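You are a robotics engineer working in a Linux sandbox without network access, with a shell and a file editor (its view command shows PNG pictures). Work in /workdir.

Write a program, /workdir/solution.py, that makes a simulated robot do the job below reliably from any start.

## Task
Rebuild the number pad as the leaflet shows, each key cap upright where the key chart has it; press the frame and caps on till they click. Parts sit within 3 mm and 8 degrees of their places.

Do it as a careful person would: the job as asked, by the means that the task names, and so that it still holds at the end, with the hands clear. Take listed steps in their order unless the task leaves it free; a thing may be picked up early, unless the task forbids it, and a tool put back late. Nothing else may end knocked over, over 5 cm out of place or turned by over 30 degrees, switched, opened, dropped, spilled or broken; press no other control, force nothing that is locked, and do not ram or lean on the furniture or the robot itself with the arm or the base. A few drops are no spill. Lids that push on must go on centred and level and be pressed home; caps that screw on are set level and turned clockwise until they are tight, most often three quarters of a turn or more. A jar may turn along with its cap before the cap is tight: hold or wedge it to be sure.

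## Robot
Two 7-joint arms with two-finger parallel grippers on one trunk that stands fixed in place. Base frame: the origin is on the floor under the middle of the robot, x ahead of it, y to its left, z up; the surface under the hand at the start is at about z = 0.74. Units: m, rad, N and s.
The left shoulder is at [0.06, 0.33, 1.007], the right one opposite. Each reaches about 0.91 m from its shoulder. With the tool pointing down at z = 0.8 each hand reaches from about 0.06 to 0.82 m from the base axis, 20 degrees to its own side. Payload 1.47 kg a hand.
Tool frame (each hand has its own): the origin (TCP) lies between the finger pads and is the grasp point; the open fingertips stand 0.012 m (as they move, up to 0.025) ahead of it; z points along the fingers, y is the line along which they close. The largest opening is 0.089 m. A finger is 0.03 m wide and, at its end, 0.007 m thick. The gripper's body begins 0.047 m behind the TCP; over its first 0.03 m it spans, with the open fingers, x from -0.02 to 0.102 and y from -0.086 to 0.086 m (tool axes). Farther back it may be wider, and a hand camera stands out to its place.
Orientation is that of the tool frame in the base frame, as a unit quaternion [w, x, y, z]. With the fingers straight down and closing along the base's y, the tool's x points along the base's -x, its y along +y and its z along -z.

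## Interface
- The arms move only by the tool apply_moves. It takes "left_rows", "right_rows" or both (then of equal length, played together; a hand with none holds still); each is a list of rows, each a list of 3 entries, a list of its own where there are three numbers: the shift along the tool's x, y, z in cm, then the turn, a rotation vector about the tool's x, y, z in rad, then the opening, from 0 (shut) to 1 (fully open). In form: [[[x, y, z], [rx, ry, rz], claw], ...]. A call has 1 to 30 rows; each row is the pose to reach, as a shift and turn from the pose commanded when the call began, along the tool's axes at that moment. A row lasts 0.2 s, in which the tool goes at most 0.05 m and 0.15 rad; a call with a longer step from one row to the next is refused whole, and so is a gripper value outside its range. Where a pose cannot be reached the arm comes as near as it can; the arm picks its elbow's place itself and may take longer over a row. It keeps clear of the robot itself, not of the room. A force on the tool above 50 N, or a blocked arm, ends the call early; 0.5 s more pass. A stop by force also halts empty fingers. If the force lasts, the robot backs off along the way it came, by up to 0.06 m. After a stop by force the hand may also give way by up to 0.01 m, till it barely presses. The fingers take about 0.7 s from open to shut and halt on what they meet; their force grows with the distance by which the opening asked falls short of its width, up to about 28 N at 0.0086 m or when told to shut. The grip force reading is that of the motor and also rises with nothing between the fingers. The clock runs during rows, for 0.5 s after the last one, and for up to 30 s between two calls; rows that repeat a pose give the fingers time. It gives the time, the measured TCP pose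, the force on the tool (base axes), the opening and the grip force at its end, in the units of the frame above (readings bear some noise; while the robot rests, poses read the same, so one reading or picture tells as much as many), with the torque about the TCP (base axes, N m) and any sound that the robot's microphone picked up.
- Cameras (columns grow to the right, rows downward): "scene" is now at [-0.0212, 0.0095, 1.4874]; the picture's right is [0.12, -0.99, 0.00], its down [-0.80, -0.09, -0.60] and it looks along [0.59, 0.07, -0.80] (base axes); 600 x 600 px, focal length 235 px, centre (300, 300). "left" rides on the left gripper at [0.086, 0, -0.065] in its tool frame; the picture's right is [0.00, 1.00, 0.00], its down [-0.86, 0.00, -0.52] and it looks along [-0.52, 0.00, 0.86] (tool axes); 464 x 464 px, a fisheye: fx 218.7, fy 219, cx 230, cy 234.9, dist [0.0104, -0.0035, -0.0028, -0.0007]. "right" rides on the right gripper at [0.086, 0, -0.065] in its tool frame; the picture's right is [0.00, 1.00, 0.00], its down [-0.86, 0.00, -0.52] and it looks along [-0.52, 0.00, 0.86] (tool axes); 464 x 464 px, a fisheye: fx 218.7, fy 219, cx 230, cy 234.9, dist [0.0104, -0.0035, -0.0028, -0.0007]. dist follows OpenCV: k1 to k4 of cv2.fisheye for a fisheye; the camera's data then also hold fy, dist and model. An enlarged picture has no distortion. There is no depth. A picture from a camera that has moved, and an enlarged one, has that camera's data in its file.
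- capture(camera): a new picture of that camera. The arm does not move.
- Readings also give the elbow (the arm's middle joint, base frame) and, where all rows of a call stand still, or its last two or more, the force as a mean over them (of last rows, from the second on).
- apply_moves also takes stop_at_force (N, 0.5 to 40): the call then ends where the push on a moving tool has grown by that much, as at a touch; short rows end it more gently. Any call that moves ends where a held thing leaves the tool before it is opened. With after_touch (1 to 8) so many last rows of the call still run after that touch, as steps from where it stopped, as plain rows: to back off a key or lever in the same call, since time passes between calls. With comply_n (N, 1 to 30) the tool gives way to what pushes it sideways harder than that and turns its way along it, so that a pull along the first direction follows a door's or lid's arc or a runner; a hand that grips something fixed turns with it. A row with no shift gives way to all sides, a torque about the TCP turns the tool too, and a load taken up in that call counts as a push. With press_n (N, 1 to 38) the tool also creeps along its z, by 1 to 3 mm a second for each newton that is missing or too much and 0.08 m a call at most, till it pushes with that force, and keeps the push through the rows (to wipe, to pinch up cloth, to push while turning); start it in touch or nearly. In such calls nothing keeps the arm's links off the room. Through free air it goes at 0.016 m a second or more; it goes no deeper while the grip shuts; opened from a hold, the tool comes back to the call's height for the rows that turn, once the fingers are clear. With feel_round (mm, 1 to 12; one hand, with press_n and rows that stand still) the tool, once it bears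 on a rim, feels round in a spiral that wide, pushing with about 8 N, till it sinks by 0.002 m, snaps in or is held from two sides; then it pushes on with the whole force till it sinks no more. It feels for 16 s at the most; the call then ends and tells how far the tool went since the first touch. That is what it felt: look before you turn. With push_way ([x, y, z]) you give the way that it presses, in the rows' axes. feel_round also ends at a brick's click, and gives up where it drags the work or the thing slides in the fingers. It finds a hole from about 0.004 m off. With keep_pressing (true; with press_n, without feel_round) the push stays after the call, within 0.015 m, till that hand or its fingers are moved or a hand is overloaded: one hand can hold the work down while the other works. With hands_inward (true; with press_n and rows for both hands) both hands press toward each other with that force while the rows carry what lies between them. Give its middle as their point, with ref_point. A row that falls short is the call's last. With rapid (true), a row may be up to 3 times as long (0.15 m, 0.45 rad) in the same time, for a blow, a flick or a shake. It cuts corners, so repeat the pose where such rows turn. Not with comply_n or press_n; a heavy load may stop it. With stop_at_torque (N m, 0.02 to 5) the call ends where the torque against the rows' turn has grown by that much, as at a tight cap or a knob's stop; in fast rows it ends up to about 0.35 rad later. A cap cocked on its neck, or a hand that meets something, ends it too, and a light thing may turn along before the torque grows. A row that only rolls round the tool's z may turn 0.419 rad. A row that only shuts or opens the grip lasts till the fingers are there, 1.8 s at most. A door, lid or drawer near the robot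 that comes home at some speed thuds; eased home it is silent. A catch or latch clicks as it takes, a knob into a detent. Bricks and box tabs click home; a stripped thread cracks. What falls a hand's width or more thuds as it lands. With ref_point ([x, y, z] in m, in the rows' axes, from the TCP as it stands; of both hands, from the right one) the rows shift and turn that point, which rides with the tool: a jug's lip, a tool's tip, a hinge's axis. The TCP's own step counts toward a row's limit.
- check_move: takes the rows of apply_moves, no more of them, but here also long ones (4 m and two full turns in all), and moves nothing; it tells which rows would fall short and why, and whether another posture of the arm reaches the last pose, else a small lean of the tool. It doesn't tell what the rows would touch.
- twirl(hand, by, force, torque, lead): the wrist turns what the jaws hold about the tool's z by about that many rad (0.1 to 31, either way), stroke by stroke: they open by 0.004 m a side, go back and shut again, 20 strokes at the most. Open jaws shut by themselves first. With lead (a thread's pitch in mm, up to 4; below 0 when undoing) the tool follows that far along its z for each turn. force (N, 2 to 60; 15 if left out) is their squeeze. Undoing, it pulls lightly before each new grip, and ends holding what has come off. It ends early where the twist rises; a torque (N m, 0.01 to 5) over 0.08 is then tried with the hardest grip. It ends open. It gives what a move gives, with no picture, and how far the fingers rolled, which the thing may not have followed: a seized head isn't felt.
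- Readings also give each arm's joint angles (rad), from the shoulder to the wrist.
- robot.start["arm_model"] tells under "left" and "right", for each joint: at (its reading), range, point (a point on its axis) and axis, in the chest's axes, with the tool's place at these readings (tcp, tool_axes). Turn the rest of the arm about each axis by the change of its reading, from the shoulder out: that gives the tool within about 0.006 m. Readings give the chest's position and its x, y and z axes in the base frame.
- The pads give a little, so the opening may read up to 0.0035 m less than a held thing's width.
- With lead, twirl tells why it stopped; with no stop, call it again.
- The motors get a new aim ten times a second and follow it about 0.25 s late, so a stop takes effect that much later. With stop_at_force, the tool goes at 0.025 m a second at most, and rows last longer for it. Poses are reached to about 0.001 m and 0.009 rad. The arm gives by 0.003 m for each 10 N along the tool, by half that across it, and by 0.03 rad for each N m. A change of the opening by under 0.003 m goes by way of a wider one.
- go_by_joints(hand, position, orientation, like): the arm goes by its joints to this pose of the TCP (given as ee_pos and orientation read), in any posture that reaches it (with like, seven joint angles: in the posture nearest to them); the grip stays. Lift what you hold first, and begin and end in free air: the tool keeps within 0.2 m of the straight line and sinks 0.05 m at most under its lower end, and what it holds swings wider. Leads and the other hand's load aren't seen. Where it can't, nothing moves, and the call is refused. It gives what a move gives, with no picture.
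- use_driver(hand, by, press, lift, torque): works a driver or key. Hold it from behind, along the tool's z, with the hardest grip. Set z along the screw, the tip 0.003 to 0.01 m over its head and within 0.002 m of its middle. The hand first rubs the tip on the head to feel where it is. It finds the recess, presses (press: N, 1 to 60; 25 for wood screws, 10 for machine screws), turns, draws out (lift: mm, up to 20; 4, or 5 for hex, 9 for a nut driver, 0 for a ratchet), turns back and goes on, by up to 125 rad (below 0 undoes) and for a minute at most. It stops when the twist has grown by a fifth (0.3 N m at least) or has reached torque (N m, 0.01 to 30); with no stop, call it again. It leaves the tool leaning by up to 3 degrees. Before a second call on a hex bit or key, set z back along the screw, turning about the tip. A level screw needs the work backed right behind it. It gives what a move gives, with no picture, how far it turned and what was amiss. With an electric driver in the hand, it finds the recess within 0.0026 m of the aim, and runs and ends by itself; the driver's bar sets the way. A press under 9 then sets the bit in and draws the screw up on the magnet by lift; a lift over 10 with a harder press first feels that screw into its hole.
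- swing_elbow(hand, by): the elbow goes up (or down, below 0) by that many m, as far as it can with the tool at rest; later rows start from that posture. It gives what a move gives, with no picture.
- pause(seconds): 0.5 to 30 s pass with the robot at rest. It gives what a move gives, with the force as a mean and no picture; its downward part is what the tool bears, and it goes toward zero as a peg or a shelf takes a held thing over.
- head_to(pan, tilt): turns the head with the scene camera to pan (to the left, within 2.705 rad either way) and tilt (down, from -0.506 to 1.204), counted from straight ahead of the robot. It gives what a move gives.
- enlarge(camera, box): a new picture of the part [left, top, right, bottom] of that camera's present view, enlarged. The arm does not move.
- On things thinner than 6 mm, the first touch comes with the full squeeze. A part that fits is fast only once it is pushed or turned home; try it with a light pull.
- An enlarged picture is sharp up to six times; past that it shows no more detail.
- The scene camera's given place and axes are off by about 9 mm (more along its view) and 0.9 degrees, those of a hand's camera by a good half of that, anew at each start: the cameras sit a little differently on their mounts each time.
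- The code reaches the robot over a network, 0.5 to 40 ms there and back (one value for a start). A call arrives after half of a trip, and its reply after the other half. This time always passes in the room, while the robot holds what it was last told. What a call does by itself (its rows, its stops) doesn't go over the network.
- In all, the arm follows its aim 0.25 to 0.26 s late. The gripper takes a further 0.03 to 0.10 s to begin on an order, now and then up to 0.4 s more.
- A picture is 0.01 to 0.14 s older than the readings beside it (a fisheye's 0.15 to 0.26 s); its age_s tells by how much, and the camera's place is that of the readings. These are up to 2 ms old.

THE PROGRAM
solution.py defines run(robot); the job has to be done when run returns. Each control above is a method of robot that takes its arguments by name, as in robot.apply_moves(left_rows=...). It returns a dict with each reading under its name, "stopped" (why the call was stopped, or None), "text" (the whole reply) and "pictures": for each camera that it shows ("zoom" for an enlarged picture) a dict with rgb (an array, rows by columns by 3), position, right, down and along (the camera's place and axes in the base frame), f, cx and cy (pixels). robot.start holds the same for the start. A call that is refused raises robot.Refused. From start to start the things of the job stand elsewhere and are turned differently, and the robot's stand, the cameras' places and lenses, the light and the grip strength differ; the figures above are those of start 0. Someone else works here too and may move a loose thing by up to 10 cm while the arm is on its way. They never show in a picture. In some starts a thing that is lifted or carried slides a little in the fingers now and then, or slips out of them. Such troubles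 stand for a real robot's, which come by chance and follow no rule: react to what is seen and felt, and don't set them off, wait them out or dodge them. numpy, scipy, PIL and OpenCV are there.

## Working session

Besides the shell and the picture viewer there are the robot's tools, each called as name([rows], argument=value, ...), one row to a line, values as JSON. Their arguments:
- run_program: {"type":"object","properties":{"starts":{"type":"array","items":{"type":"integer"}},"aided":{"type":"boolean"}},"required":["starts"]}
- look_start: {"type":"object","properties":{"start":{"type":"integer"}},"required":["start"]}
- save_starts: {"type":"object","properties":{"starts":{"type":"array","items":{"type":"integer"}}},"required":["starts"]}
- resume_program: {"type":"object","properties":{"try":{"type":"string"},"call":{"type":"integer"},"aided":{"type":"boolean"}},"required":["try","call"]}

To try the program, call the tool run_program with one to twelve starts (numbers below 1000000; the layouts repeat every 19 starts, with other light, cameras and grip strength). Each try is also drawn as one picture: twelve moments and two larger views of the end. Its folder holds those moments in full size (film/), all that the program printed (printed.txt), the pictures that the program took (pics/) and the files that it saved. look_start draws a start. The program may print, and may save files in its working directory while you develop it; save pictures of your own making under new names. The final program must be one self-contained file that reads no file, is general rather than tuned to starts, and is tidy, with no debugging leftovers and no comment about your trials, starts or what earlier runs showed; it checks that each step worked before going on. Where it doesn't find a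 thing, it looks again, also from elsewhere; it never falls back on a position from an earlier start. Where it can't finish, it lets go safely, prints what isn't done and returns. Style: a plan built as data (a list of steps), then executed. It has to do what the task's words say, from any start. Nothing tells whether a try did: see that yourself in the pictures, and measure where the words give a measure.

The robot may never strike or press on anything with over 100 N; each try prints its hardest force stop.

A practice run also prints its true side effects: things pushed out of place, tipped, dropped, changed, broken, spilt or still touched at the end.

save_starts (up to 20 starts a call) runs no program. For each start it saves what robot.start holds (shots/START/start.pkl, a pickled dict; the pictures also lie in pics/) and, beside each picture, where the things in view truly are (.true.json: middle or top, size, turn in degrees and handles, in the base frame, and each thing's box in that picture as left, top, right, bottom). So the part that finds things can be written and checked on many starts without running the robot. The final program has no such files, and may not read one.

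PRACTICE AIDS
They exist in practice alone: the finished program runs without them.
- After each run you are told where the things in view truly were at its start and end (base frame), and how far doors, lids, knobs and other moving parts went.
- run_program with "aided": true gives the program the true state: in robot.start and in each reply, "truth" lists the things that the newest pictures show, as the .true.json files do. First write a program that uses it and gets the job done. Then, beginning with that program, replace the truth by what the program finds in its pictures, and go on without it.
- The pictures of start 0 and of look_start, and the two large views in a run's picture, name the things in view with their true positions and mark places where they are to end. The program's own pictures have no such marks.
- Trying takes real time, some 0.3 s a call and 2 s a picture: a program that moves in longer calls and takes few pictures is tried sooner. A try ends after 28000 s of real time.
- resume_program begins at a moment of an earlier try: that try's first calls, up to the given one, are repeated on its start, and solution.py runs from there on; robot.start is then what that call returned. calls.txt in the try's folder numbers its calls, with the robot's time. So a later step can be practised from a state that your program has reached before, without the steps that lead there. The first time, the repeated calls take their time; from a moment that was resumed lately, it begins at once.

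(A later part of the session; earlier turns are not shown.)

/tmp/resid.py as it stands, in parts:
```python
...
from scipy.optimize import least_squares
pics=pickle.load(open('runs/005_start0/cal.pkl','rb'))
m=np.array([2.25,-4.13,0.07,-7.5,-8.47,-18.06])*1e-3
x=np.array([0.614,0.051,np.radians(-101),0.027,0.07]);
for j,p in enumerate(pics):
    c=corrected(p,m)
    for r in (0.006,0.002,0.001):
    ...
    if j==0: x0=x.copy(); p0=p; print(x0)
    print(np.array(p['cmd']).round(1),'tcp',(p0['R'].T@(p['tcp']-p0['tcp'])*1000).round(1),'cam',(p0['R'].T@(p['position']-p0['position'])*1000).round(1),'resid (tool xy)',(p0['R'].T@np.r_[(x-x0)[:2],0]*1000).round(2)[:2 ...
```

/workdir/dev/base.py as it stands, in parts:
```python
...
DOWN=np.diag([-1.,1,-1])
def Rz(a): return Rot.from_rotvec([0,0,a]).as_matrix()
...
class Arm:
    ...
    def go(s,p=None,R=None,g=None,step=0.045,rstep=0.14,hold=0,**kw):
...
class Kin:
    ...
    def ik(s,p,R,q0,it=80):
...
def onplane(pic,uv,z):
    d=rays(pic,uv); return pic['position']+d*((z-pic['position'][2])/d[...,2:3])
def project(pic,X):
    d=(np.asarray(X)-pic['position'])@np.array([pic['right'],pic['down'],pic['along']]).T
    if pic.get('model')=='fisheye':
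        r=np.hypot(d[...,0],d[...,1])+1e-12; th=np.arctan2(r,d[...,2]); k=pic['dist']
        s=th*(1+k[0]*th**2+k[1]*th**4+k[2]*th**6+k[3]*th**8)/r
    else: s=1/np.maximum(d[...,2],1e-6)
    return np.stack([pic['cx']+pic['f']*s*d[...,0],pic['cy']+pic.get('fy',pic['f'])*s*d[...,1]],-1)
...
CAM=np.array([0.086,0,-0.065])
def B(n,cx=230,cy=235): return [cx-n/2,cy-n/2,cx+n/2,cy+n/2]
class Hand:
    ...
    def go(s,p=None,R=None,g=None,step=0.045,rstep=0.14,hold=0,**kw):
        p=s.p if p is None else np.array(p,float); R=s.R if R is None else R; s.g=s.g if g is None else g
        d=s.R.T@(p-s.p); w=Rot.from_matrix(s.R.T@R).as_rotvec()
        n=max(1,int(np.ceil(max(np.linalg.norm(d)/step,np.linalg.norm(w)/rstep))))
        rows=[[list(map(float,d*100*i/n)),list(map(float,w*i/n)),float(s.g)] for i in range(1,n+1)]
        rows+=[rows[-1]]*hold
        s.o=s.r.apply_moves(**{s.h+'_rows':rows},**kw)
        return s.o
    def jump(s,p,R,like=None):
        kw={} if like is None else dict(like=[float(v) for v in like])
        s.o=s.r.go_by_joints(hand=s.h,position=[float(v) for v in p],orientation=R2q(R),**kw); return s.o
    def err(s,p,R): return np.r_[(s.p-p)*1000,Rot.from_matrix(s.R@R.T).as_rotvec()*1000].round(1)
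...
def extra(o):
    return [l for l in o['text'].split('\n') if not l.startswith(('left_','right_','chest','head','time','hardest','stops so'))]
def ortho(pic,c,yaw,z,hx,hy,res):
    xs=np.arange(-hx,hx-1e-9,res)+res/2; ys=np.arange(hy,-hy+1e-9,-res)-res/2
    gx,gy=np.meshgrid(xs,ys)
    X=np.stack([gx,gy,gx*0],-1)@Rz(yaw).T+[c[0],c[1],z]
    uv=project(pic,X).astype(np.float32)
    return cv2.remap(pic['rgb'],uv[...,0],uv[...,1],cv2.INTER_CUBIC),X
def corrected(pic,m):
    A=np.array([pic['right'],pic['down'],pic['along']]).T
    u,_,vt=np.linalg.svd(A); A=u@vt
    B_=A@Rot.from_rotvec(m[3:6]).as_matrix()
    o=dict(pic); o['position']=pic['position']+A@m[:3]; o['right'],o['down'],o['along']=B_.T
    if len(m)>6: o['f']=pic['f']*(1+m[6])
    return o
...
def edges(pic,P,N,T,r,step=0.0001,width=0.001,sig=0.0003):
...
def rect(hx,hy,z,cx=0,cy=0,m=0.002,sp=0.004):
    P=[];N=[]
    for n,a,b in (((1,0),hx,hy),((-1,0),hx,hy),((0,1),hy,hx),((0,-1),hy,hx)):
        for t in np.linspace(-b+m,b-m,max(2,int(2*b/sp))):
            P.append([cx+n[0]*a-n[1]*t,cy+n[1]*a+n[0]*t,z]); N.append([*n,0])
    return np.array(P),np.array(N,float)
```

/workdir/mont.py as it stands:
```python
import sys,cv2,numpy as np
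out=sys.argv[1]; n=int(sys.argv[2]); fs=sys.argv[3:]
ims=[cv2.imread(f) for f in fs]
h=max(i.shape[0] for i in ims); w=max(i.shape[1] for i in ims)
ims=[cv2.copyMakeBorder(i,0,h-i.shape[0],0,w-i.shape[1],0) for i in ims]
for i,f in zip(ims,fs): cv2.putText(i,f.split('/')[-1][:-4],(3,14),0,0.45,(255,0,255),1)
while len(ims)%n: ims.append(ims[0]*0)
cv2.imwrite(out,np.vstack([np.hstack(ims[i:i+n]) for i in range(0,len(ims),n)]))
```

View /tmp/m.png

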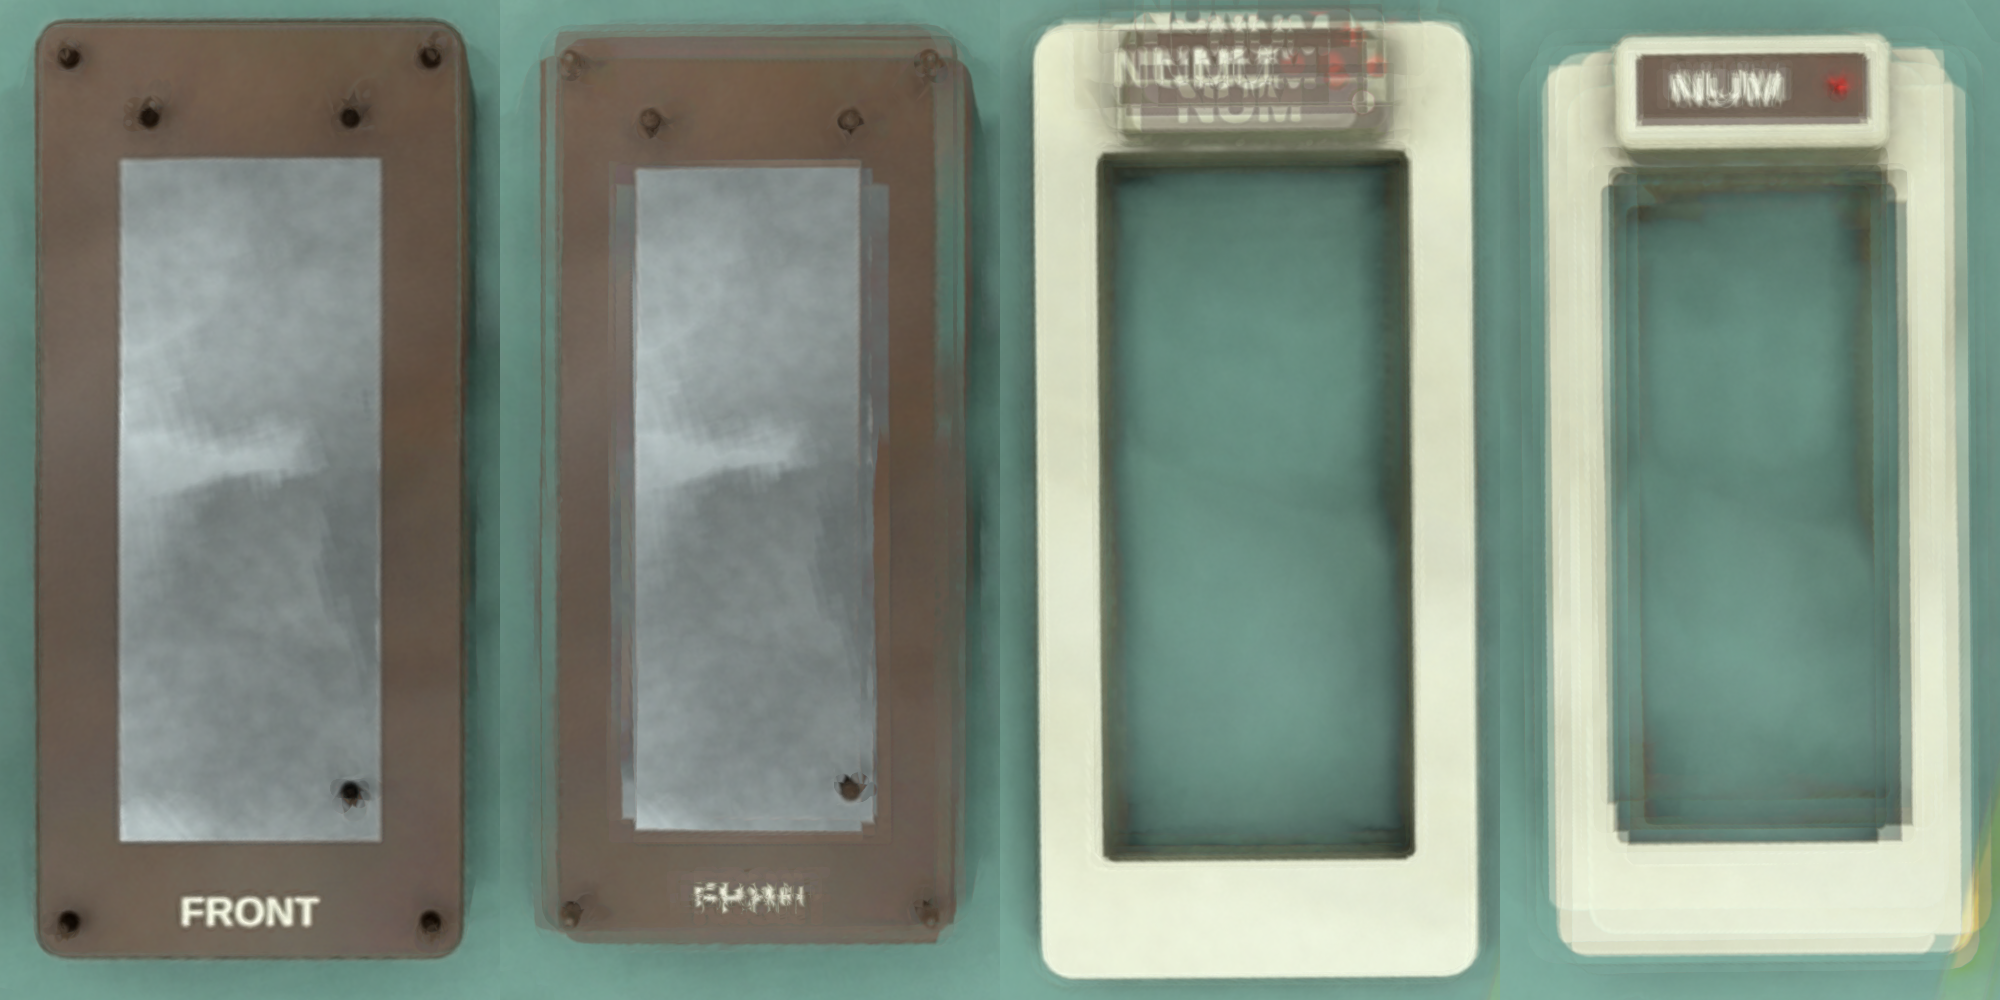

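View /tmp/m2.png

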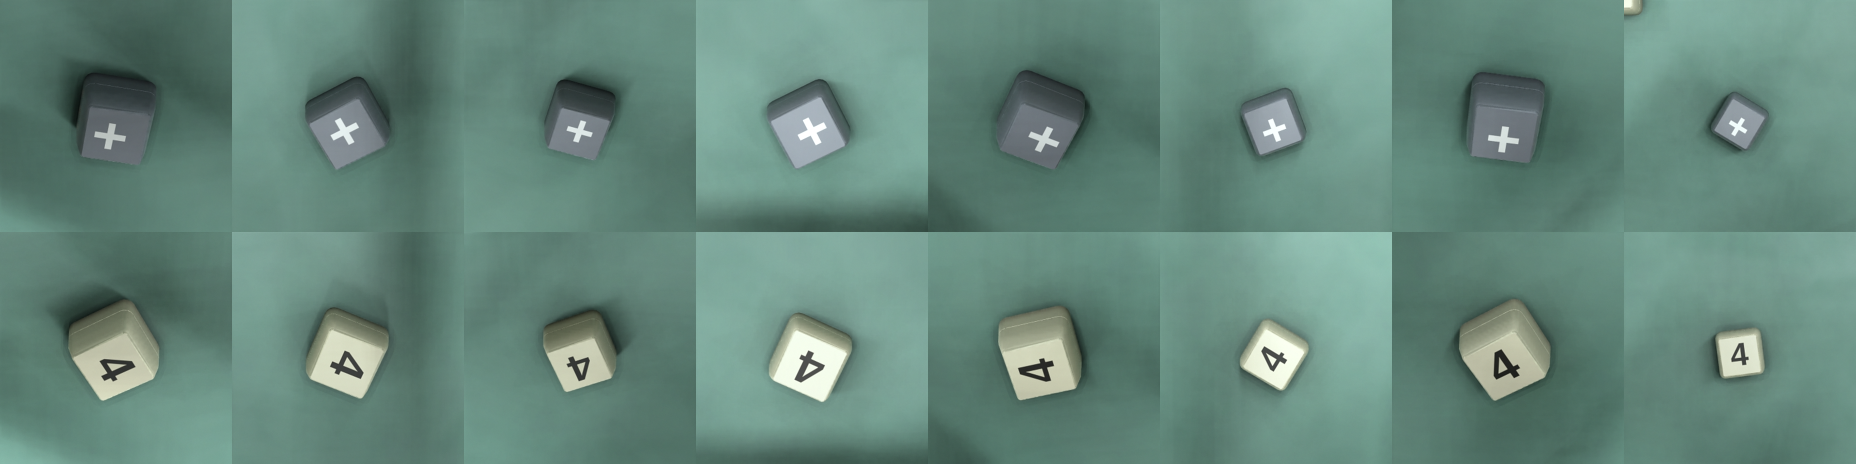

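```bash
cd /workdir; cat > /tmp/ba2.py <<'E'
import sys; sys.path.insert(0,'/workdir'); sys.path.insert(0,'/workdir/dev')
from base import *
from scipy.optimize import least_squares
allp=pickle.load(open('runs/007_start0/cal.pkl','rb')); x0=pickle.load(open('/tmp/x.pkl','rb'))
# name, rect: cx,cy,yaw,hx,hy,z
rects=[('case','plate',[0.6119,0.0526,np.radians(-100.45),.0262,.0684,.7594],0.002),
('frame','outer',[0.5485,0.3042,np.radians(105.3),.0435,.0948,.752],0.009),
('frame','window',[0.5485,0.3042,np.radians(105.3),.031,.071,.752],0.004),
('frame','label',[0.549+np.array([.0008,.082])@Rz(np.radians(105))[0,:2],0.303+np.array([.0008,.082])@Rz(np.radians(105))[1,:2],np.radians(105.3),.0232,.0072,.765],0.002),
('board','plate',[0.631,0.184,np.radians(-85.5),.0295,.080,.745],0.004),
('cap','top',[0.444,0.059,np.radians(-155),.0075,.0075,.753],0.0015),
('cap2','top',[0.441,-0.023,np.radians(64),.0075,.0075,.753],0.0015)]
x=np.r_[x0[:7],np.concatenate([r[2] for r in rects])]
for r in (0.002,0.0015,0.001,0.0007,0.0005):
    obs=[]
    for i,(name,_,_,mg) in enumerate(rects):
        y=x[7+6*i:13+6*i]
        for p in allp:
            if p['name']!=name: continue
            c=corrected(p,x[:7]); P,N=rect(y[3],y[4],y[5],m=mg,sp=0.004 if y[4]>0.02 else 0.002); R=Rz(y[2]); W=P@R.T+[y[0],y[1],0]; n=N@R.T
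            d,g=edges(c,W,n,np.cross([0,0,1],n),r); k=g>0.6
            obs.append((i,p,project(c,W+n*d[:,None])[k],N[k]))
    def res(x):
        out=[]
        for i,p,uv,N in obs:
            y=x[7+6*i:13+6*i]
            c=corrected(p,x[:7]); L=(onplane(c,uv,y[5])-[y[0],y[1],0])@Rz(y[2])
            out.append(((L*N).sum(1)-abs(N[:,0])*y[3]-abs(N[:,1])*y[4])*1000)
        return out
    s=least_squares(lambda x:np.r_[np.concatenate(res(x)),x[6]*float(sys.argv[1])],x,loss='cauchy',f_scale=0.25,x_scale=1e-3,max_nfev=15); x=s.x
print(x[:7]*1000)
for i,r in enumerate(rects):
    y=x[7+6*i:13+6*i]; e=np.concatenate([a for a,o in zip(res(x),obs) if o[0]==i]); print(r[:2],y[:2],np.degrees(y[2]).round(2),(y[3:]*1000).round(2),np.median(abs(e)).round(3))
pickle.dump(x,open('/tmp/x2.pkl','wb'))
E
python3 /tmp/ba2.py 0;python3 /tmp/ba2.py 1e5
```

```text
[  1.5934  -2.8391  -0.9618  -0.791   -5.6633 -21.9333  -7.3499]
('case', 'plate') [0.6119 0.0526] -100.43 [ 26.31  68.68 759.14] 0.09
('frame', 'outer') [0.5488 0.3041] 105.51 [ 43.46  94.79 754.22] 0.085
('frame', 'window') [0.5497 0.3044] 105.51 [ 31.15  70.51 754.21] 0.083
('frame', 'label') [0.4702 0.2823] 105.51 [ 23.11   7.02 766.65] 0.073
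('board', 'plate') [0.6311 0.1845] -84.77 [ 29.28  80.17 746.59] 0.083
('cap', 'top') [0.4434 0.0599] -153.92 [  7.08   7.08 754.48] 0.139
('cap2', 'top') [ 0.4406 -0.0223] 64.97 [  7.14   7.17 754.59] 0.112
[  1.5533  -2.9483  -0.7078  -1.3149  -5.4951 -22.2736  -0.    ]
('case', 'plate') [0.6119 0.0526] -100.4 [ 26.09  68.13 759.05] 0.094
('frame', 'outer') [0.5488 0.3041] 105.53 [ 43.12  94.09 754.06] 0.094
('frame', 'window') [0.5497 0.3044] 105.53 [ 30.9   69.93 754.11] 0.086
('frame', 'label') [0.4708 0.2824] 105.54 [ 22.95   6.97 766.31] 0.074
('board', 'plate') [0.6311 0.1845] -84.75 [ 29.04  79.5  746.52] 0.088
('cap', 'top') [0.4435 0.06  ] -153.88 [  7.02   7.02 754.34] 0.14
('cap2', 'top') [ 0.4406 -0.0223] 64.99 [  7.08   7.11 754.44] 0.103
```

```bash
cd /workdir; cat > /tmp/a.py <<'E'
import sys; sys.path.insert(0,'/workdir'); sys.path.insert(0,'/workdir/dev')
from base import *
from scipy import ndimage as ni
allp=pickle.load(open('runs/007_start0/cal.pkl','rb')); x=pickle.load(open('/tmp/x2.pkl','rb')); Y=x[7:].reshape(-1,6)
def stack(name,c,yaw,z,hx=0.05,hy=0.1,res=0.0002):
    o=[ortho(corrected(p,x[:7]),c,yaw,z,hx,hy,res) for p in allp if p['name']==name]
    return np.array([a[0] for a in o]),(o[0][1]-[c[0],c[1],0])@Rz(yaw)
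def blobs(m,X,lo,hi):
    l,n=ni.label(m)
    return [(X[l==k].mean(0)[:2]*1000).round(2).tolist()+[(np.ptp(X[l==k],axis=0)[:2]*1000+.2).round(1).tolist()] for k in range(1,n+1) if lo<(l==k).sum()<hi]
a,X=stack('case',Y[0,:2],Y[0,2],Y[0,5]); g=a.max(0).max(2).astype(float)
print('pegs',blobs(g<0.62*cv2.medianBlur(g.astype(np.uint8),61),X,100,1000))
a,X=stack('board',Y[4,:2],Y[4,2],Y[4,5],0.035,0.085); g=np.median(a[...,0],axis=0)
print('holes',blobs(ni.binary_opening(g<0.55*ni.percentile_filter(g,70,31),iterations=3),X,150,700))
out=[]
for z in (0.7525,0.753,0.754,0.755,0.756,0.757,0.758,0.759):
    a,X=stack('board',Y[4,:2],Y[4,2],z,0.035,0.085); g=np.median(a,axis=0)
    out.append(g[660:800,105:245].astype(np.uint8))
    if z==0.753: print('stems',blobs(ni.binary_fill_holes(g.min(2)>110)&(np.ptp(g,axis=2)<22),X,800,2500))
cv2.imwrite('/tmp/m.png',cv2.resize(np.hstack(out)[...,::-1],None,fx=1.6,fy=1.6))
for y in Y[1:4]: print(((y[:2]-Y[1,:2])@Rz(Y[1,2])[:2,:2]*1000))
E
python3 /tmp/a.py; python3 - <<'E'
import cv2
a=cv2.imread('/workdir/runs/003_start0/pics/017_zoom.png')[40:220,40:280]
b=cv2.imread('/workdir/runs/003_start0/pics/020_zoom.png')[20:200,70:310]
m=cv2.imread('/tmp/m.png'); import numpy as np
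t=cv2.resize(np.hstack([a,b]),(m.shape[1],int(m.shape[1]*180/480)),interpolation=cv2.INTER_CUBIC)
cv2.imwrite('/tmp/m.png',np.vstack([m,t]))
E
```

```text
pegs [[20.14, -58.04, [4.0, 3.6]], [36.04, -83.13, [3.8, 2.4]], [-35.92, -83.07, [4.0, 2.2]]]
holes [[-20.08, 74.06, [4.4, 4.4]], [19.83, 74.43, [4.2, 4.0]], [19.15, 52.54, [14.0, 4.0]], [0.85, 52.49, [14.0, 4.2]], [-14.36, 23.06, [5.0, 2.8]], [5.34, 23.05, [4.0, 2.8]], [-4.88, 4.96, [4.2, 2.8]], [-13.78, 3.92, [4.0, 4.6]], [14.58, 4.55, [4.6, 2.4]], [-24.74, -25.11, [3.0, 2.6]], [-13.91, -25.61, [3.8, 4.0]], [-4.99, -25.12, [3.6, 2.8]], [5.73, -25.5, [2.6, 3.6]], [14.85, -25.21, [4.6, 3.2]], [4.53, -54.94, [6.4, 4.6]], [-4.59, -54.93, [5.4, 3.8]], [19.98, -60.1, [4.4, 4.2]]]
stems [[-19.72, 58.34, [7.8, 6.6]], [-0.13, 58.36, [7.8, 6.6]], [19.43, 58.33, [7.8, 6.6]], [-0.22, 28.69, [7.8, 6.6]], [19.41, 28.69, [8.0, 6.6]], [-19.8, 28.67, [8.0, 6.4]], [-19.77, -0.97, [7.4, 6.6]], [-0.18, -0.97, [7.6, 6.6]], [19.55, -0.94, [7.4, 6.6]], [-19.77, -30.61, [7.6, 6.4]], [-0.15, -30.61, [7.4, 6.4]], [19.49, -30.61, [7.4, 6.4]], [-0.11, -60.26, [7.8, 6.4]]]
[0. 0.]
[-0.0069 -0.9429]
[-0.0233 81.003 ]
```

View /tmp/m.png

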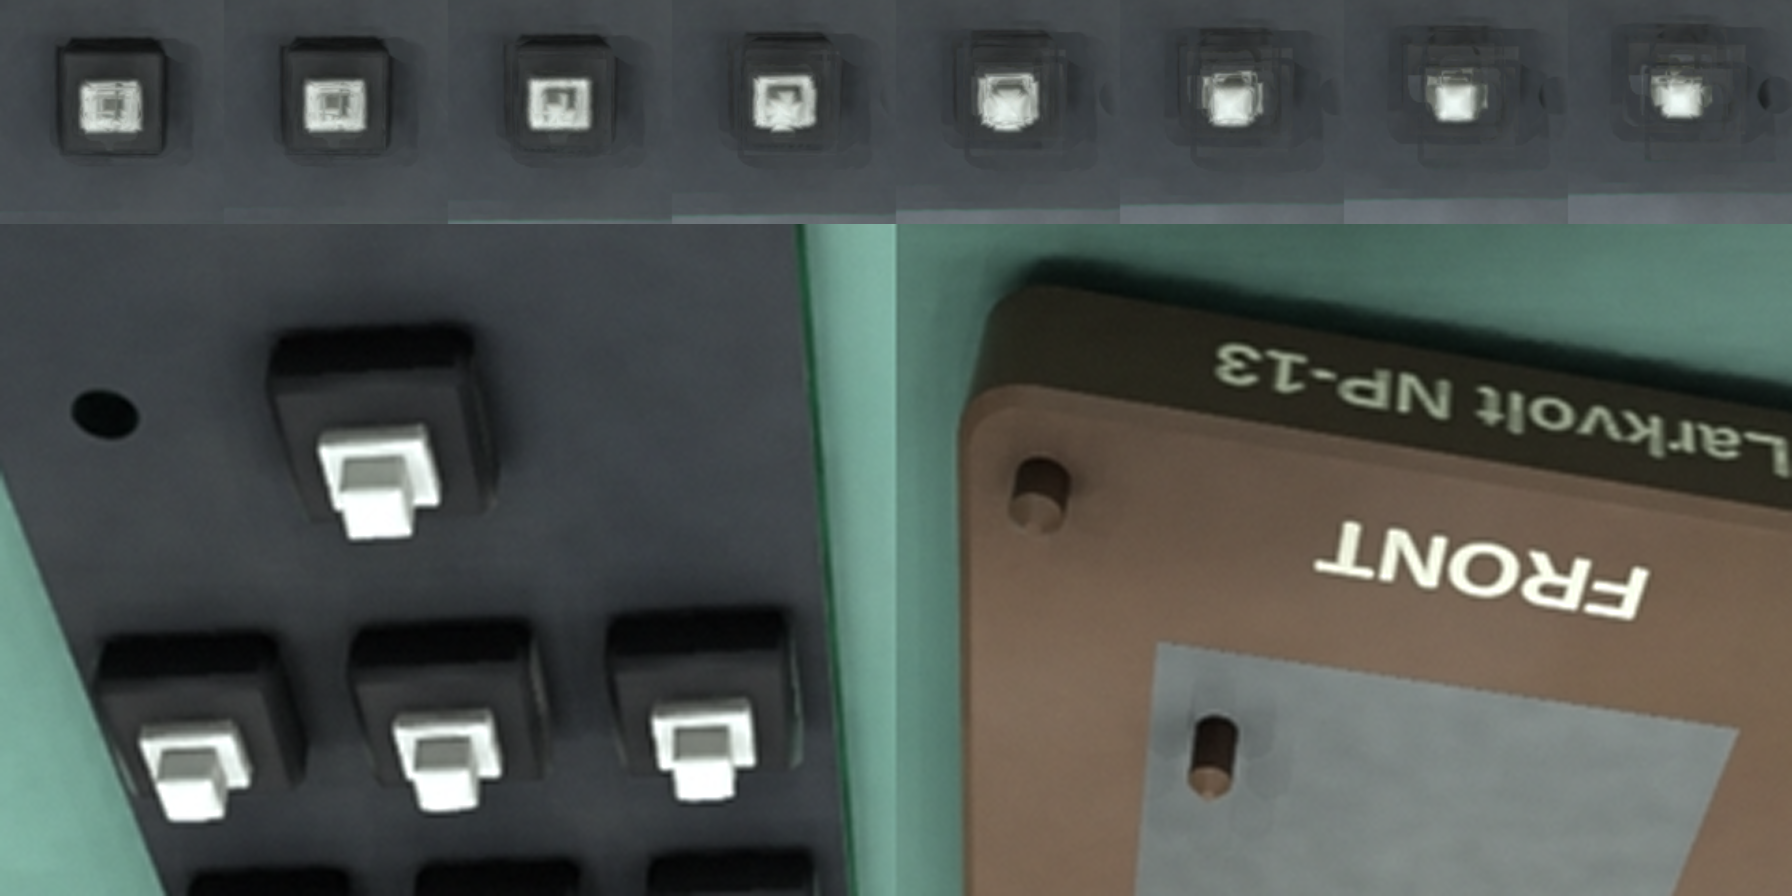

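```bash
cd /workdir; sed 's/005_start0/006_start0/' /tmp/resid.py > /tmp/a.py; python3 - <<'E'
s=open('/tmp/a.py').read()
s=s.replace("    c=corrected(p,m)","    p=dict(p)\n    if len(sys.argv)>1: p['position']=p['tcp']+np.array([p['right'],p['down'],p['along']]).T@np.array([[0,1,0],[-.856,0,-.517],[-.517,0,.856]])@CAM\n    c=corrected(p,m)")
s=s[:s.index("    print(np.array(p['cmd'])")]+"    E.append(x[:2]*1000)\nprint(np.std(E,axis=0))\n"
s=s.replace("for j,p in","E=[]\nfor j,p in")
open('/tmp/a.py','w').write(s)
E
python3 /tmp/a.py; python3 /tmp/a.py 1
cat >> dev/base.py <<'E'
def tip(gap): return float(np.interp(gap,[0,.008,.018,.0267,.04,.062,.075,.0884],[.0237,.0245,.0249,.0246,.0237,.0202,.0168,.012]))
def exact(L,p,R,tol=0.0003,n=5):
    for i in range(n):
        L.go(p,R,step=0.004,hold=2)
        if np.linalg.norm((L.p-p)[:2])<tol: break
    return i
def show(tag,L,o):
    print(tag,round(o['time'],1),L.p,'F',L.F,'gap',L.gap,[e for e in extra(o) if 'joints allow' not in e])
def things(o,*names):
    for t in o.get('truth',[]):
        if t['name'] in names: print('      ',t['name'],t['centre'],t['yaw'],t['tilt'],t['foot_top_z'])
E
cat dev/base.py > solution.py; cat >> solution.py <<'E'
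def run(robot):
    L=Hand(robot,'left'); Q=Hand(robot,'right')
    R=Rz(0.5)@DOWN; p=np.array([0.3,-0.28,1.05])
    Q.jump(p,R,Q.k.ik(p,R,[-1,-0.8,0.75,2.17,0.5,1.6,2.7]))
    T=0.7406; d=np.array([-0.0003,-0.0006,0]); up=np.array([0,0,1.])
    cy=np.radians(-100.4); case=np.array([.6119,.0526,T])+Rz(cy)@[0,.0021,0]+d
    by=np.radians(-84.75); board=np.array([.6311,.1845,T])+d
    # board: fingers close along its x
    G=Rz(np.pi/2)@DOWN
    R=Rz(by)@G; z=tip(0.059)+0.001
    L.jump(board+up*0.08,R,L.k.ik(board+up*0.08,R,[0.95,0.63,-0.84,1.74,0.53,1.02,3.0])); print(L.q)
    L.go(board+up*(z+0.02),R,g=0.8); exact(L,board+up*(z+0.02),R); o=L.go(board+up*z,R,step=0.004); show('down',L,o)
    o=L.go(g=0,hold=2); show('grip',L,o)
    o=L.go(board+up*0.09,R,step=0.02); show('lift',L,o)
    o=robot.capture(camera='left'); things(o,'switch board','keypad case')
    R=Rz(cy)@G
    L.go(case+up*0.09,R,step=0.02); print(L.q)
    print(exact(L,case+up*(z+0.032),R),L.err(case+up*(z+0.032),R))
    o=robot.capture(camera='left'); things(o,'switch board','keypad case')
    o=L.go(case+up*(z+0.014),R,step=0.001,stop_at_force=5); show('place',L,o); print(L.p[2]-T-z)
    o=robot.capture(camera='left'); things(o,'switch board','keypad case')
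    o=L.go(g=0.8,hold=2); o=L.go(case+up*0.11,R,step=0.02); show('up',L,o)
    o=robot.enlarge(camera='left',box=B(220)); things(o,'switch board','keypad case')
    # frame: by the display block, fingers closing along its length
    fy=np.radians(105.53); fr=np.array([.5488,.3041,T])+d
    off=np.array([0,0.081,0.0145+tip(0.023)])
    G=DOWN
    R=Rz(fy)@G; p=fr+Rz(fy)@off
    L.jump(p+up*0.06,R,L.k.ik(p+up*0.06,R,L.q)); print(L.q)
    L.go(p+up*0.02,R,g=0.4); exact(L,p+up*0.02,R); o=L.go(p,R,step=0.004); show('down',L,o)
    o=L.go(g=0,hold=2); show('grip',L,o)
    o=L.go(p+up*0.08,R,step=0.01); show('lift',L,o)
    o=robot.capture(camera='left'); things(o,'top frame')
    R=Rz(cy)@G; p=case+Rz(cy)@off+up*0.018
    L.jump(p+up*0.06,R,L.k.ik(p+up*0.06,R,L.q)); print(L.q)
    o=robot.capture(camera='left'); things(o,'top frame')
    L.go(p+up*0.02,R,step=0.01); print(exact(L,p+up*0.02,R),L.err(p+up*0.02,R))
    o=robot.capture(camera='left'); things(o,'top frame','keypad case')
    o=L.go(p-up*0.004,R,step=0.001,stop_at_force=5); show('place',L,o); print(L.p-p)
    o=robot.capture(camera='left'); things(o,'top frame','keypad case')
    for f in (10,10,10):
        o=L.go(L.p-up*0.008,R,step=0.001,stop_at_force=f); show('press',L,o); print(L.p-p)
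    o=robot.capture(camera='left'); things(o,'top frame','keypad case')
    o=L.go(g=0.4,hold=2); o=L.go(p+up*0.09,R,step=0.02); show('up',L,o)
    o=robot.enlarge(camera='left',box=B(260)); things(o,'top frame','switch board','keypad case')
E
cat > pr.sh <<'E'
#!/bin/bash
cat $(ls -d /workdir/runs/* | tail -1)/printed.txt
E
chmod +x pr.sh
```

```text
[ 0.6098  0.0533 -1.7563  0.0259  0.07  ]
[0.0971 0.1407]
[ 0.6098  0.0526 -1.7563  0.0259  0.07  ]
[0.1236 0.1279]
```

run_program(starts=[0], aided=true)

```text
start 0: the program ran to its end; ended at 78 s after 46 calls; force stops 0; side effects: none; picture: runs/008_start0/film.png
truly, at the start (base frame, m): keypad case middle [0.614, 0.051, 0.753], turned -101.0 degrees; switch board middle [0.631, 0.184, 0.746], turned -85.0 degrees; top frame middle [0.549, 0.303, 0.752], turned 105.0 degrees; key cap middle [0.631, -0.082, 0.746], turned -151.0 degrees; key cap middle [0.376, 0.048, 0.746], turned -123.0 degrees; key cap middle [0.729, -0.062, 0.746], turned 35.0 degrees; key cap middle [0.441, -0.023, 0.746], turned 64.0 degrees; key cap middle [0.581, -0.043, 0.746], turned -78.0 degrees; key cap middle [0.746, 0.159, 0.746], turned 175.0 degrees; key cap middle [0.448, -0.167, 0.746], turned 141.0 degrees; key cap middle [0.701, -0.127, 0.746], turned -107.0 degrees; key cap middle [0.519, -0.158, 0.746], turned 81.0 degrees; key cap middle [0.684, -0.185, 0.746], turned 37.0 degrees; key cap middle [0.444, 0.059, 0.746], turned -155.0 degrees; key cap middle [0.467, 0.178, 0.746], turned -4.0 degrees; key cap middle [0.584, -0.123, 0.746], turned 78.0 degrees
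truly, at the end (base frame, m): keypad case middle [0.614, 0.052, 0.753], turned -101.0 degrees; switch board middle [0.614, 0.052, 0.763], turned -101.0 degrees; top frame middle [0.614, 0.052, 0.771], turned -100.0 degrees; key cap middle [0.631, -0.082, 0.746], turned -151.0 degrees; key cap middle [0.376, 0.048, 0.746], turned -123.0 degrees; key cap middle [0.729, -0.062, 0.746], turned 35.0 degrees; key cap middle [0.441, -0.023, 0.746], turned 64.0 degrees; key cap middle [0.581, -0.043, 0.746], turned -78.0 degrees; key cap middle [0.746, 0.159, 0.746], turned 175.0 degrees; key cap middle [0.448, -0.167, 0.746], turned 141.0 degrees; key cap middle [0.701, -0.127, 0.746], turned -107.0 degrees; key cap middle [0.519, -0.158, 0.746], turned 81.0 degrees; key cap middle [0.684, -0.185, 0.746], turned 37.0 degrees; key cap middle [0.444, 0.059, 0.746], turned -155.0 degrees; key cap middle [0.584, -0.123, 0.746], turned 78.0 degrees; leaflet middle [0.869, 0.16, 0.873], turned -90.0 degrees
 along as the tool got"]
0.017622727272727273
       keypad case [0.614, 0.051, 0.753] -101.0 0 [0.74, 0.766]
       switch board [0.614, 0.052, 0.763] -100.0 0 [0.758, 0.769]
up 36.2 [0.6141 0.0508 0.8519] F [ 0.1 -0.8 -0.4] gap 0.0711 []
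       keypad case [0.614, 0.051, 0.753] -101.0 0 [0.74, 0.766]
       switch board [0.614, 0.052, 0.763] -100.0 0 [0.758, 0.769]
[ 1.623  0.595 -1.548  2.37   0.778  0.927 -1.756]
down 50.6 [0.4706 0.2819 0.7796] F [ 0.2 -0.9  1. ] gap 0.0354 []
grip 52.1 [0.4707 0.2818 0.7797] F [ 0.   0.8 -0.1] gap 0.0218 []
lift 54.4 [0.4707 0.2812 0.8595] F [-0.4  0.5 -0.8] gap 0.0218 []
       top frame [0.549, 0.303, 0.834] 105.0 1 [0.819, 0.848]
[ 0.859  1.243 -1.185  0.833  1.072  1.524  1.491]
       top frame [0.614, 0.051, 0.831] -101.0 0 [0.818, 0.844]
1 [-0.1 -0.2  0.4  8.2 -3.6 -2.6]
       keypad case [0.614, 0.051, 0.753] -101.0 0 [0.74, 0.766]
       top frame [0.614, 0.052, 0.792] -101.0 1 [0.778, 0.805]
place 67.9 [0.6935 0.0366 0.7979] F [1.1 0.3 0. ] gap 0.0218 ["stopped in row 25 (left hand): the force on the tool changed by as much as was asked; the commanded pose now lies on the row's line, as far along as the tool got"]
[ 0.0002 -0.0004  0.0001]
       keypad case [0.614, 0.052, 0.753] -101.0 0 [0.74, 0.766]
       top frame [0.614, 0.052, 0.772] -101.0 1 [0.758, 0.785]
press 70.4 [0.6935 0.0366 0.7979] F [ 0.6 -0.8  0.3] gap 0.0218 ["stopped in row 9 (left hand): the force on the tool changed by as much as was asked; the commanded pose now lies on the row's line, as far along as the tool got"]
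[ 0.0002 -0.0004  0.0001]
press 72.7 [0.6936 0.0367 0.7977] F [-1.4  0.9  0.6] gap 0.0218 ['heard: snap', "stopped in row 9 (left hand): the force on the tool changed by as much as was asked; the commanded pose now lies on the row's line, as far along as the tool got"]
[ 0.0003 -0.0003 -0.0001]
press 75.0 [0.6936 0.0367 0.7977] F [ 0.2 -0.6  0.7] gap 0.0218 ["stopped in row 9 (left hand): the force on the tool changed by as much as was asked; the commanded pose now lies on the row's line, as far along as the tool got"]
[ 0.0003 -0.0003 -0.0001]
       keypad case [0.614, 0.052, 0.753] -101.0 0 [0.74, 0.766]
       top frame [0.614, 0.052, 0.771] -100.0 0 [0.758, 0.783]
up 77.9 [0.6934 0.0371 0.8874] F [ 0.8  0.3 -0.1] gap 0.0352 []
       keypad case [0.614, 0.052, 0.753] -101.0 0 [0.74, 0.766]
       switch board [0.614, 0.052, 0.763] -101.0 0 [0.758, 0.769]
       top frame [0.614, 0.052, 0.771] -100.0 0 [0.758, 0.783]
```

```bash
cd /workdir; ./pr.sh; d=$(ls -d runs/* | tail -1); python3 mont.py /tmp/m.png 4 $(ls $d/pics/*_left.png $d/pics/*zoom.png | sort | tail -n +2)
```

```text
[ 0.958  0.794 -0.904  1.663  0.707  1.045  3.06 ]
down 21.9 [0.6313 0.1843 0.762 ] F [ 0.  -0.3  0.3] gap 0.0711 []
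grip 23.2 [0.631  0.1843 0.762 ] F [-0.7  0.2 -0.4] gap 0.0591 []
lift 24.5 [0.6304 0.1835 0.8306] F [-0.3  0.9 -1.2] gap 0.0591 []
       keypad case [0.614, 0.051, 0.753] -101.0 0 [0.74, 0.766]
       switch board [0.631, 0.183, 0.814] -85.0 0 [0.808, 0.82]
[ 1.065  0.834 -0.826  1.501  0.653  1.098  3.061]
0 [ 0.1  0.2  0.6 -6.3 -3.4 -0.7]
       keypad case [0.614, 0.051, 0.753] -101.0 0 [0.74, 0.766]
       switch board [0.614, 0.052, 0.778] -100.0 1 [0.772, 0.785]
place 33.5 [0.6138 0.0517 0.7799] F [ 1.  -0.6 -0.4] gap 0.0591 ["stopped in row 19 (left hand): the force on the tool changed by as much as was asked; the commanded pose now lies on the row's line, as far along as the tool got"]
0.017622727272727273
       keypad case [0.614, 0.051, 0.753] -101.0 0 [0.74, 0.766]
       switch board [0.614, 0.052, 0.763] -100.0 0 [0.758, 0.769]
up 36.2 [0.6141 0.0508 0.8519] F [ 0.1 -0.8 -0.4] gap 0.0711 []
       keypad case [0.614, 0.051, 0.753] -101.0 0 [0.74, 0.766]
       switch board [0.614, 0.052, 0.763] -100.0 0 [0.758, 0.769]
[ 1.623  0.595 -1.548  2.37   0.778  0.927 -1.756]
down 50.6 [0.4706 0.2819 0.7796] F [ 0.2 -0.9  1. ] gap 0.0354 []
grip 52.1 [0.4707 0.2818 0.7797] F [ 0.   0.8 -0.1] gap 0.0218 []
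lift 54.4 [0.4707 0.2812 0.8595] F [-0.4  0.5 -0.8] gap 0.0218 []
       top frame [0.549, 0.303, 0.834] 105.0 1 [0.819, 0.848]
[ 0.859  1.243 -1.185  0.833  1.072  1.524  1.491]
       top frame [0.614, 0.051, 0.831] -101.0 0 [0.818, 0.844]
1 [-0.1 -0.2  0.4  8.2 -3.6 -2.6]
       keypad case [0.614, 0.051, 0.753] -101.0 0 [0.74, 0.766]
       top frame [0.614, 0.052, 0.792] -101.0 1 [0.778, 0.805]
place 67.9 [0.6935 0.0366 0.7979] F [1.1 0.3 0. ] gap 0.0218 ["stopped in row 25 (left hand): the force on the tool changed by as much as was asked; the commanded pose now lies on the row's line, as far along as the tool got"]
[ 0.0002 -0.0004  0.0001]
       keypad case [0.614, 0.052, 0.753] -101.0 0 [0.74, 0.766]
       top frame [0.614, 0.052, 0.772] -101.0 1 [0.758, 0.785]
press 70.4 [0.6935 0.0366 0.7979] F [ 0.6 -0.8  0.3] gap 0.0218 ["stopped in row 9 (left hand): the force on the tool changed by as much as was asked; the commanded pose now lies on the row's line, as far along as the tool got"]
[ 0.0002 -0.0004  0.0001]
press 72.7 [0.6936 0.0367 0.7977] F [-1.4  0.9  0.6] gap 0.0218 ['heard: snap', "stopped in row 9 (left hand): the force on the tool changed by as much as was asked; the commanded pose now lies on the row's line, as far along as the tool got"]
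[ 0.0003 -0.0003 -0.0001]
press 75.0 [0.6936 0.0367 0.7977] F [ 0.2 -0.6  0.7] gap 0.0218 ["stopped in row 9 (left hand): the force on the tool changed by as much as was asked; the commanded pose now lies on the row's line, as far along as the tool got"]
[ 0.0003 -0.0003 -0.0001]
       keypad case [0.614, 0.052, 0.753] -101.0 0 [0.74, 0.766]
       top frame [0.614, 0.052, 0.771] -100.0 0 [0.758, 0.783]
up 77.9 [0.6934 0.0371 0.8874] F [ 0.8  0.3 -0.1] gap 0.0352 []
       keypad case [0.614, 0.052, 0.753] -101.0 0 [0.74, 0.766]
       switch board [0.614, 0.052, 0.763] -101.0 0 [0.758, 0.769]
       top frame [0.614, 0.052, 0.771] -100.0 0 [0.758, 0.783]
```

View /tmp/m.png

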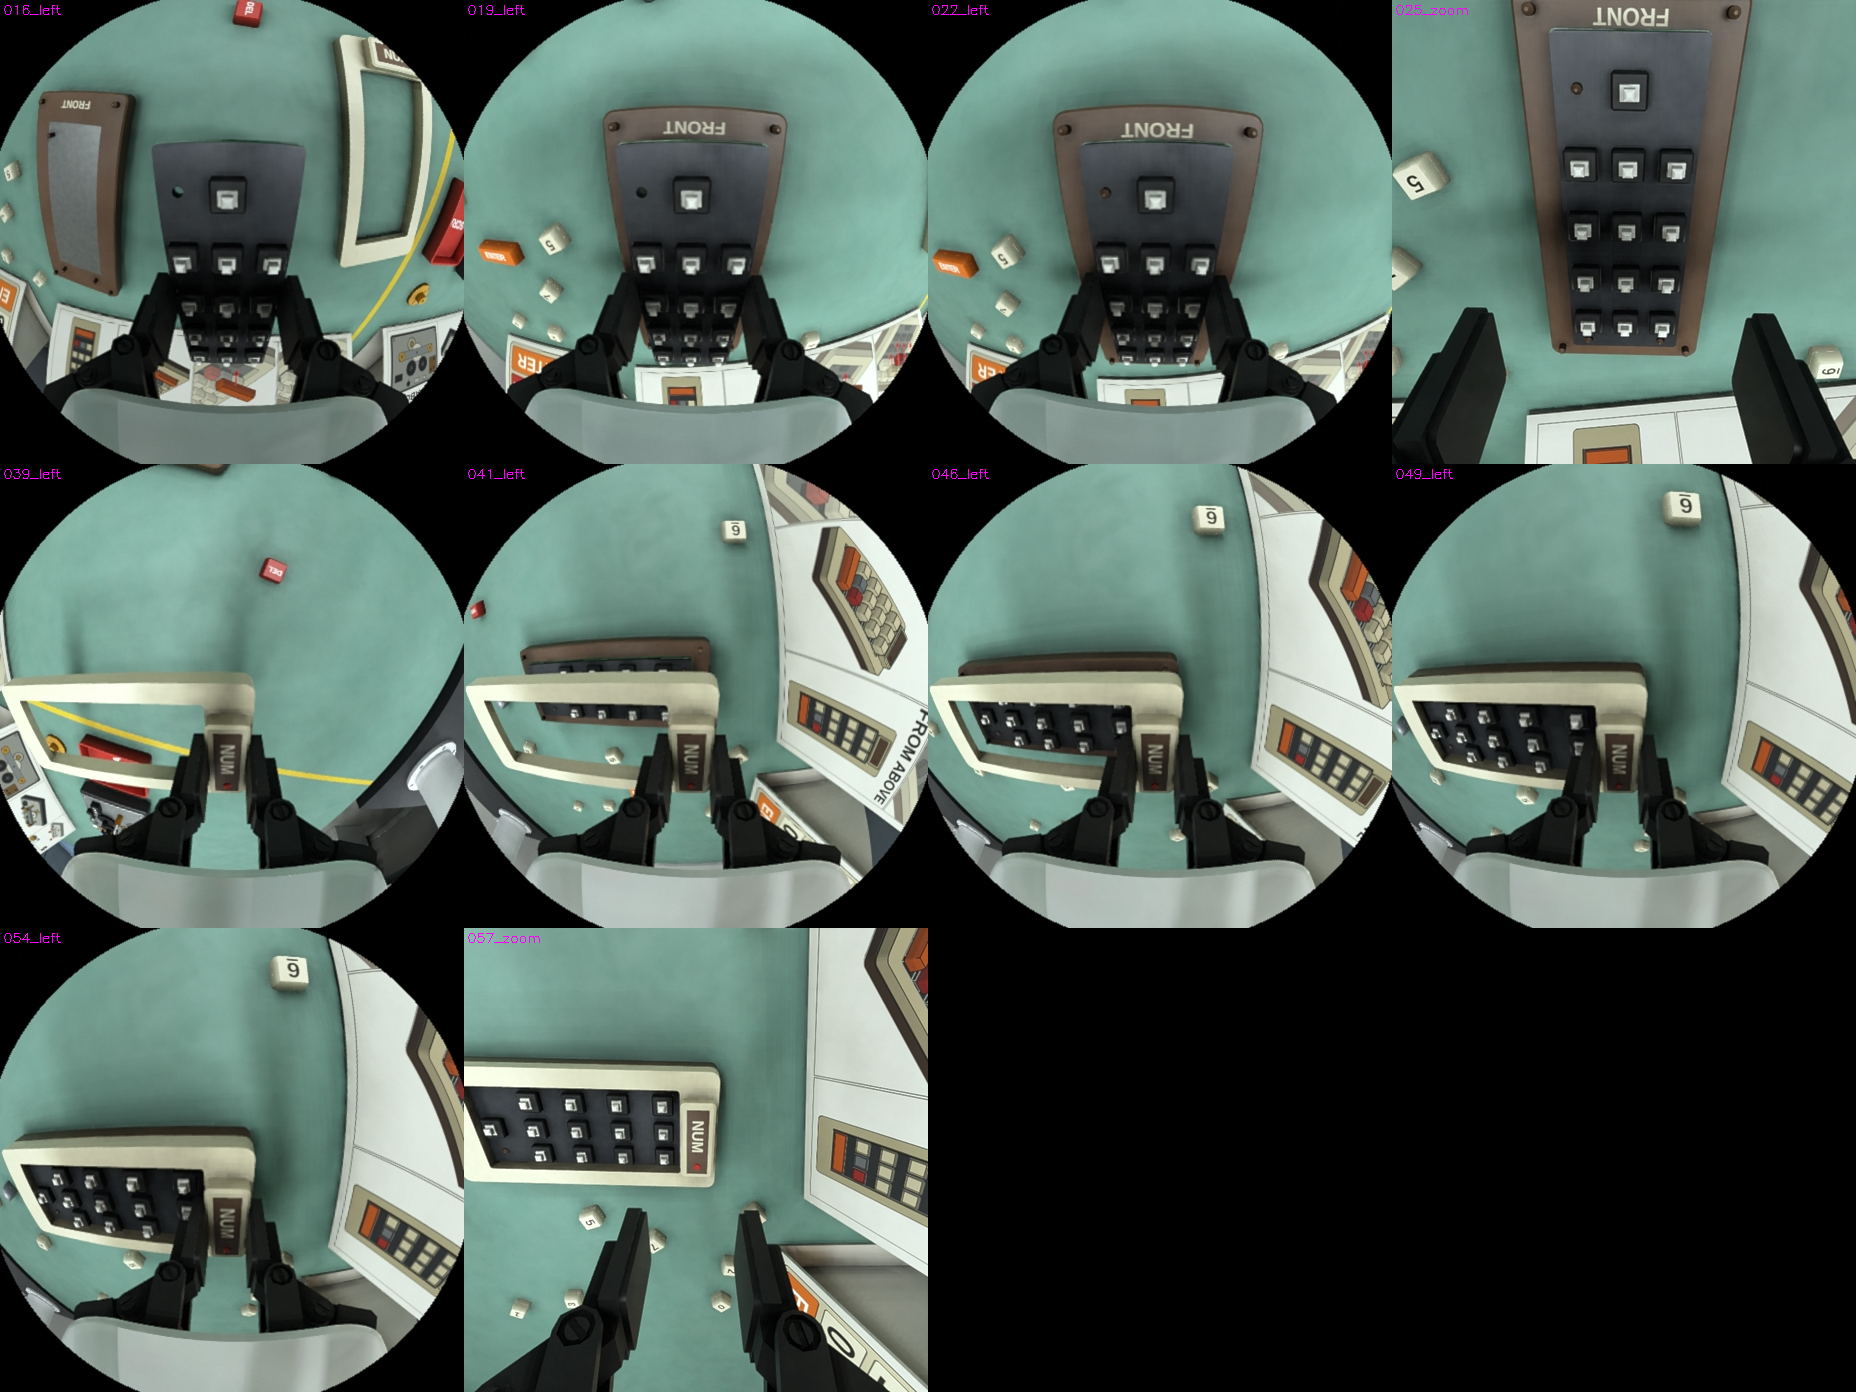

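```bash
cd /workdir; cat dev/base.py > solution.py; cat >> solution.py <<'E'
def near(o,p):
    for t in o.get('truth',[]):
        if t['name']=='key cap' and np.hypot(t['centre'][0]-p[0],t['centre'][1]-p[1])<0.012: print('      ',t['centre'],t['yaw'],t['tilt'],t['foot_top_z'])
def run(robot):
    print(robot.start.keys())
    robot.start.setdefault('arm_model',pickle.load(open('/workdir/shots/0/start.pkl','rb'))['arm_model']) if 'arm_model' not in robot.start and 0 else None
    L=Hand(robot,'left')
    T=0.7406; d=np.array([-0.0003,-0.0006,0]); up=np.array([0,0,1.])
    cy=np.radians(-100.4); case=np.array([.6119,.0526,T])+Rz(cy)@[0,.0021,0]+d
    for c,yaw,slot,h in (([.4406,-.0223,T],65,[-.0196,.0287,0],0.002),([.4435,.06,T],-153.9,[0,-.0306,0],0.008)):
        c=np.array(c)+d; R=Rz(np.radians(yaw))@DOWN; z=tip(0.018)+h
        L.jump(c+up*0.09,R,L.k.ik(c+up*0.09,R,L.q))
        L.go(c+up*(z+0.02),R,g=0.35); exact(L,c+up*(z+0.02),R); o=L.go(c+up*z,R,step=0.004); show('down',L,o)
        o=L.go(g=0,hold=2); show('grip',L,o); z=L.p[2]-T
        o=L.go(c+up*0.1,R,step=0.02); show('lift',L,o)
        o=robot.enlarge(camera='left',box=B(100,230,280)); near(o,L.p); print(L.p[2]-z)
        R=Rz(cy)@DOWN; p=case+Rz(cy)@slot+up*z
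        L.jump(p+up*0.07,R,L.k.ik(p+up*0.07,R,[0.859,1.243,-1.185,0.833,1.072,1.524,1.491]))
        L.go(p+up*0.041,R,step=0.01); print(exact(L,p+up*0.041,R),L.err(p+up*0.041,R))
        o=robot.enlarge(camera='left',box=B(130,230,270)); near(o,p)
        if h<0.005:
            for k in np.arange(38,24,-1.):
                o=L.go(p+up*k/1000,R,hold=2); print(k,L.err(p,R)[:3],L.F,[e for e in extra(o) if 'allow' not in e])
                if L.F[2]>20: break
            o=robot.enlarge(camera='left',box=B(130,230,270)); near(o,p)
        else:
            o=L.go(p+up*0.034,R,step=0.001,stop_at_force=2); show('touch',L,o); print(L.err(p,R))
            o=robot.enlarge(camera='left',box=B(130,230,270)); near(o,p)
        o=L.go(g=0.25,hold=3); show('open',L,o)
        o=L.go(p+up*0.08,R,step=0.01); show('up',L,o)
        o=robot.enlarge(camera='left',box=B(130,230,230)); near(o,p)
    L.go(g=0,hold=3)
    p=case+Rz(cy)@slot+up*tip(0)
    L.go(p+up*0.052,R,step=0.01)
    for k in np.arange(50,36,-1.):
        o=L.go(p+up*k/1000,R,hold=2); print(k,L.err(p,R)[:3],L.F,[e for e in extra(o) if 'allow' not in e])
        if L.F[2]>20: break
    o=L.go(p+up*0.08,R,g=0.4,step=0.01); show('up',L,o)
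    o=robot.enlarge(camera='left',box=B(130,230,230)); near(o,p)
E
```

```text
(no output)
```

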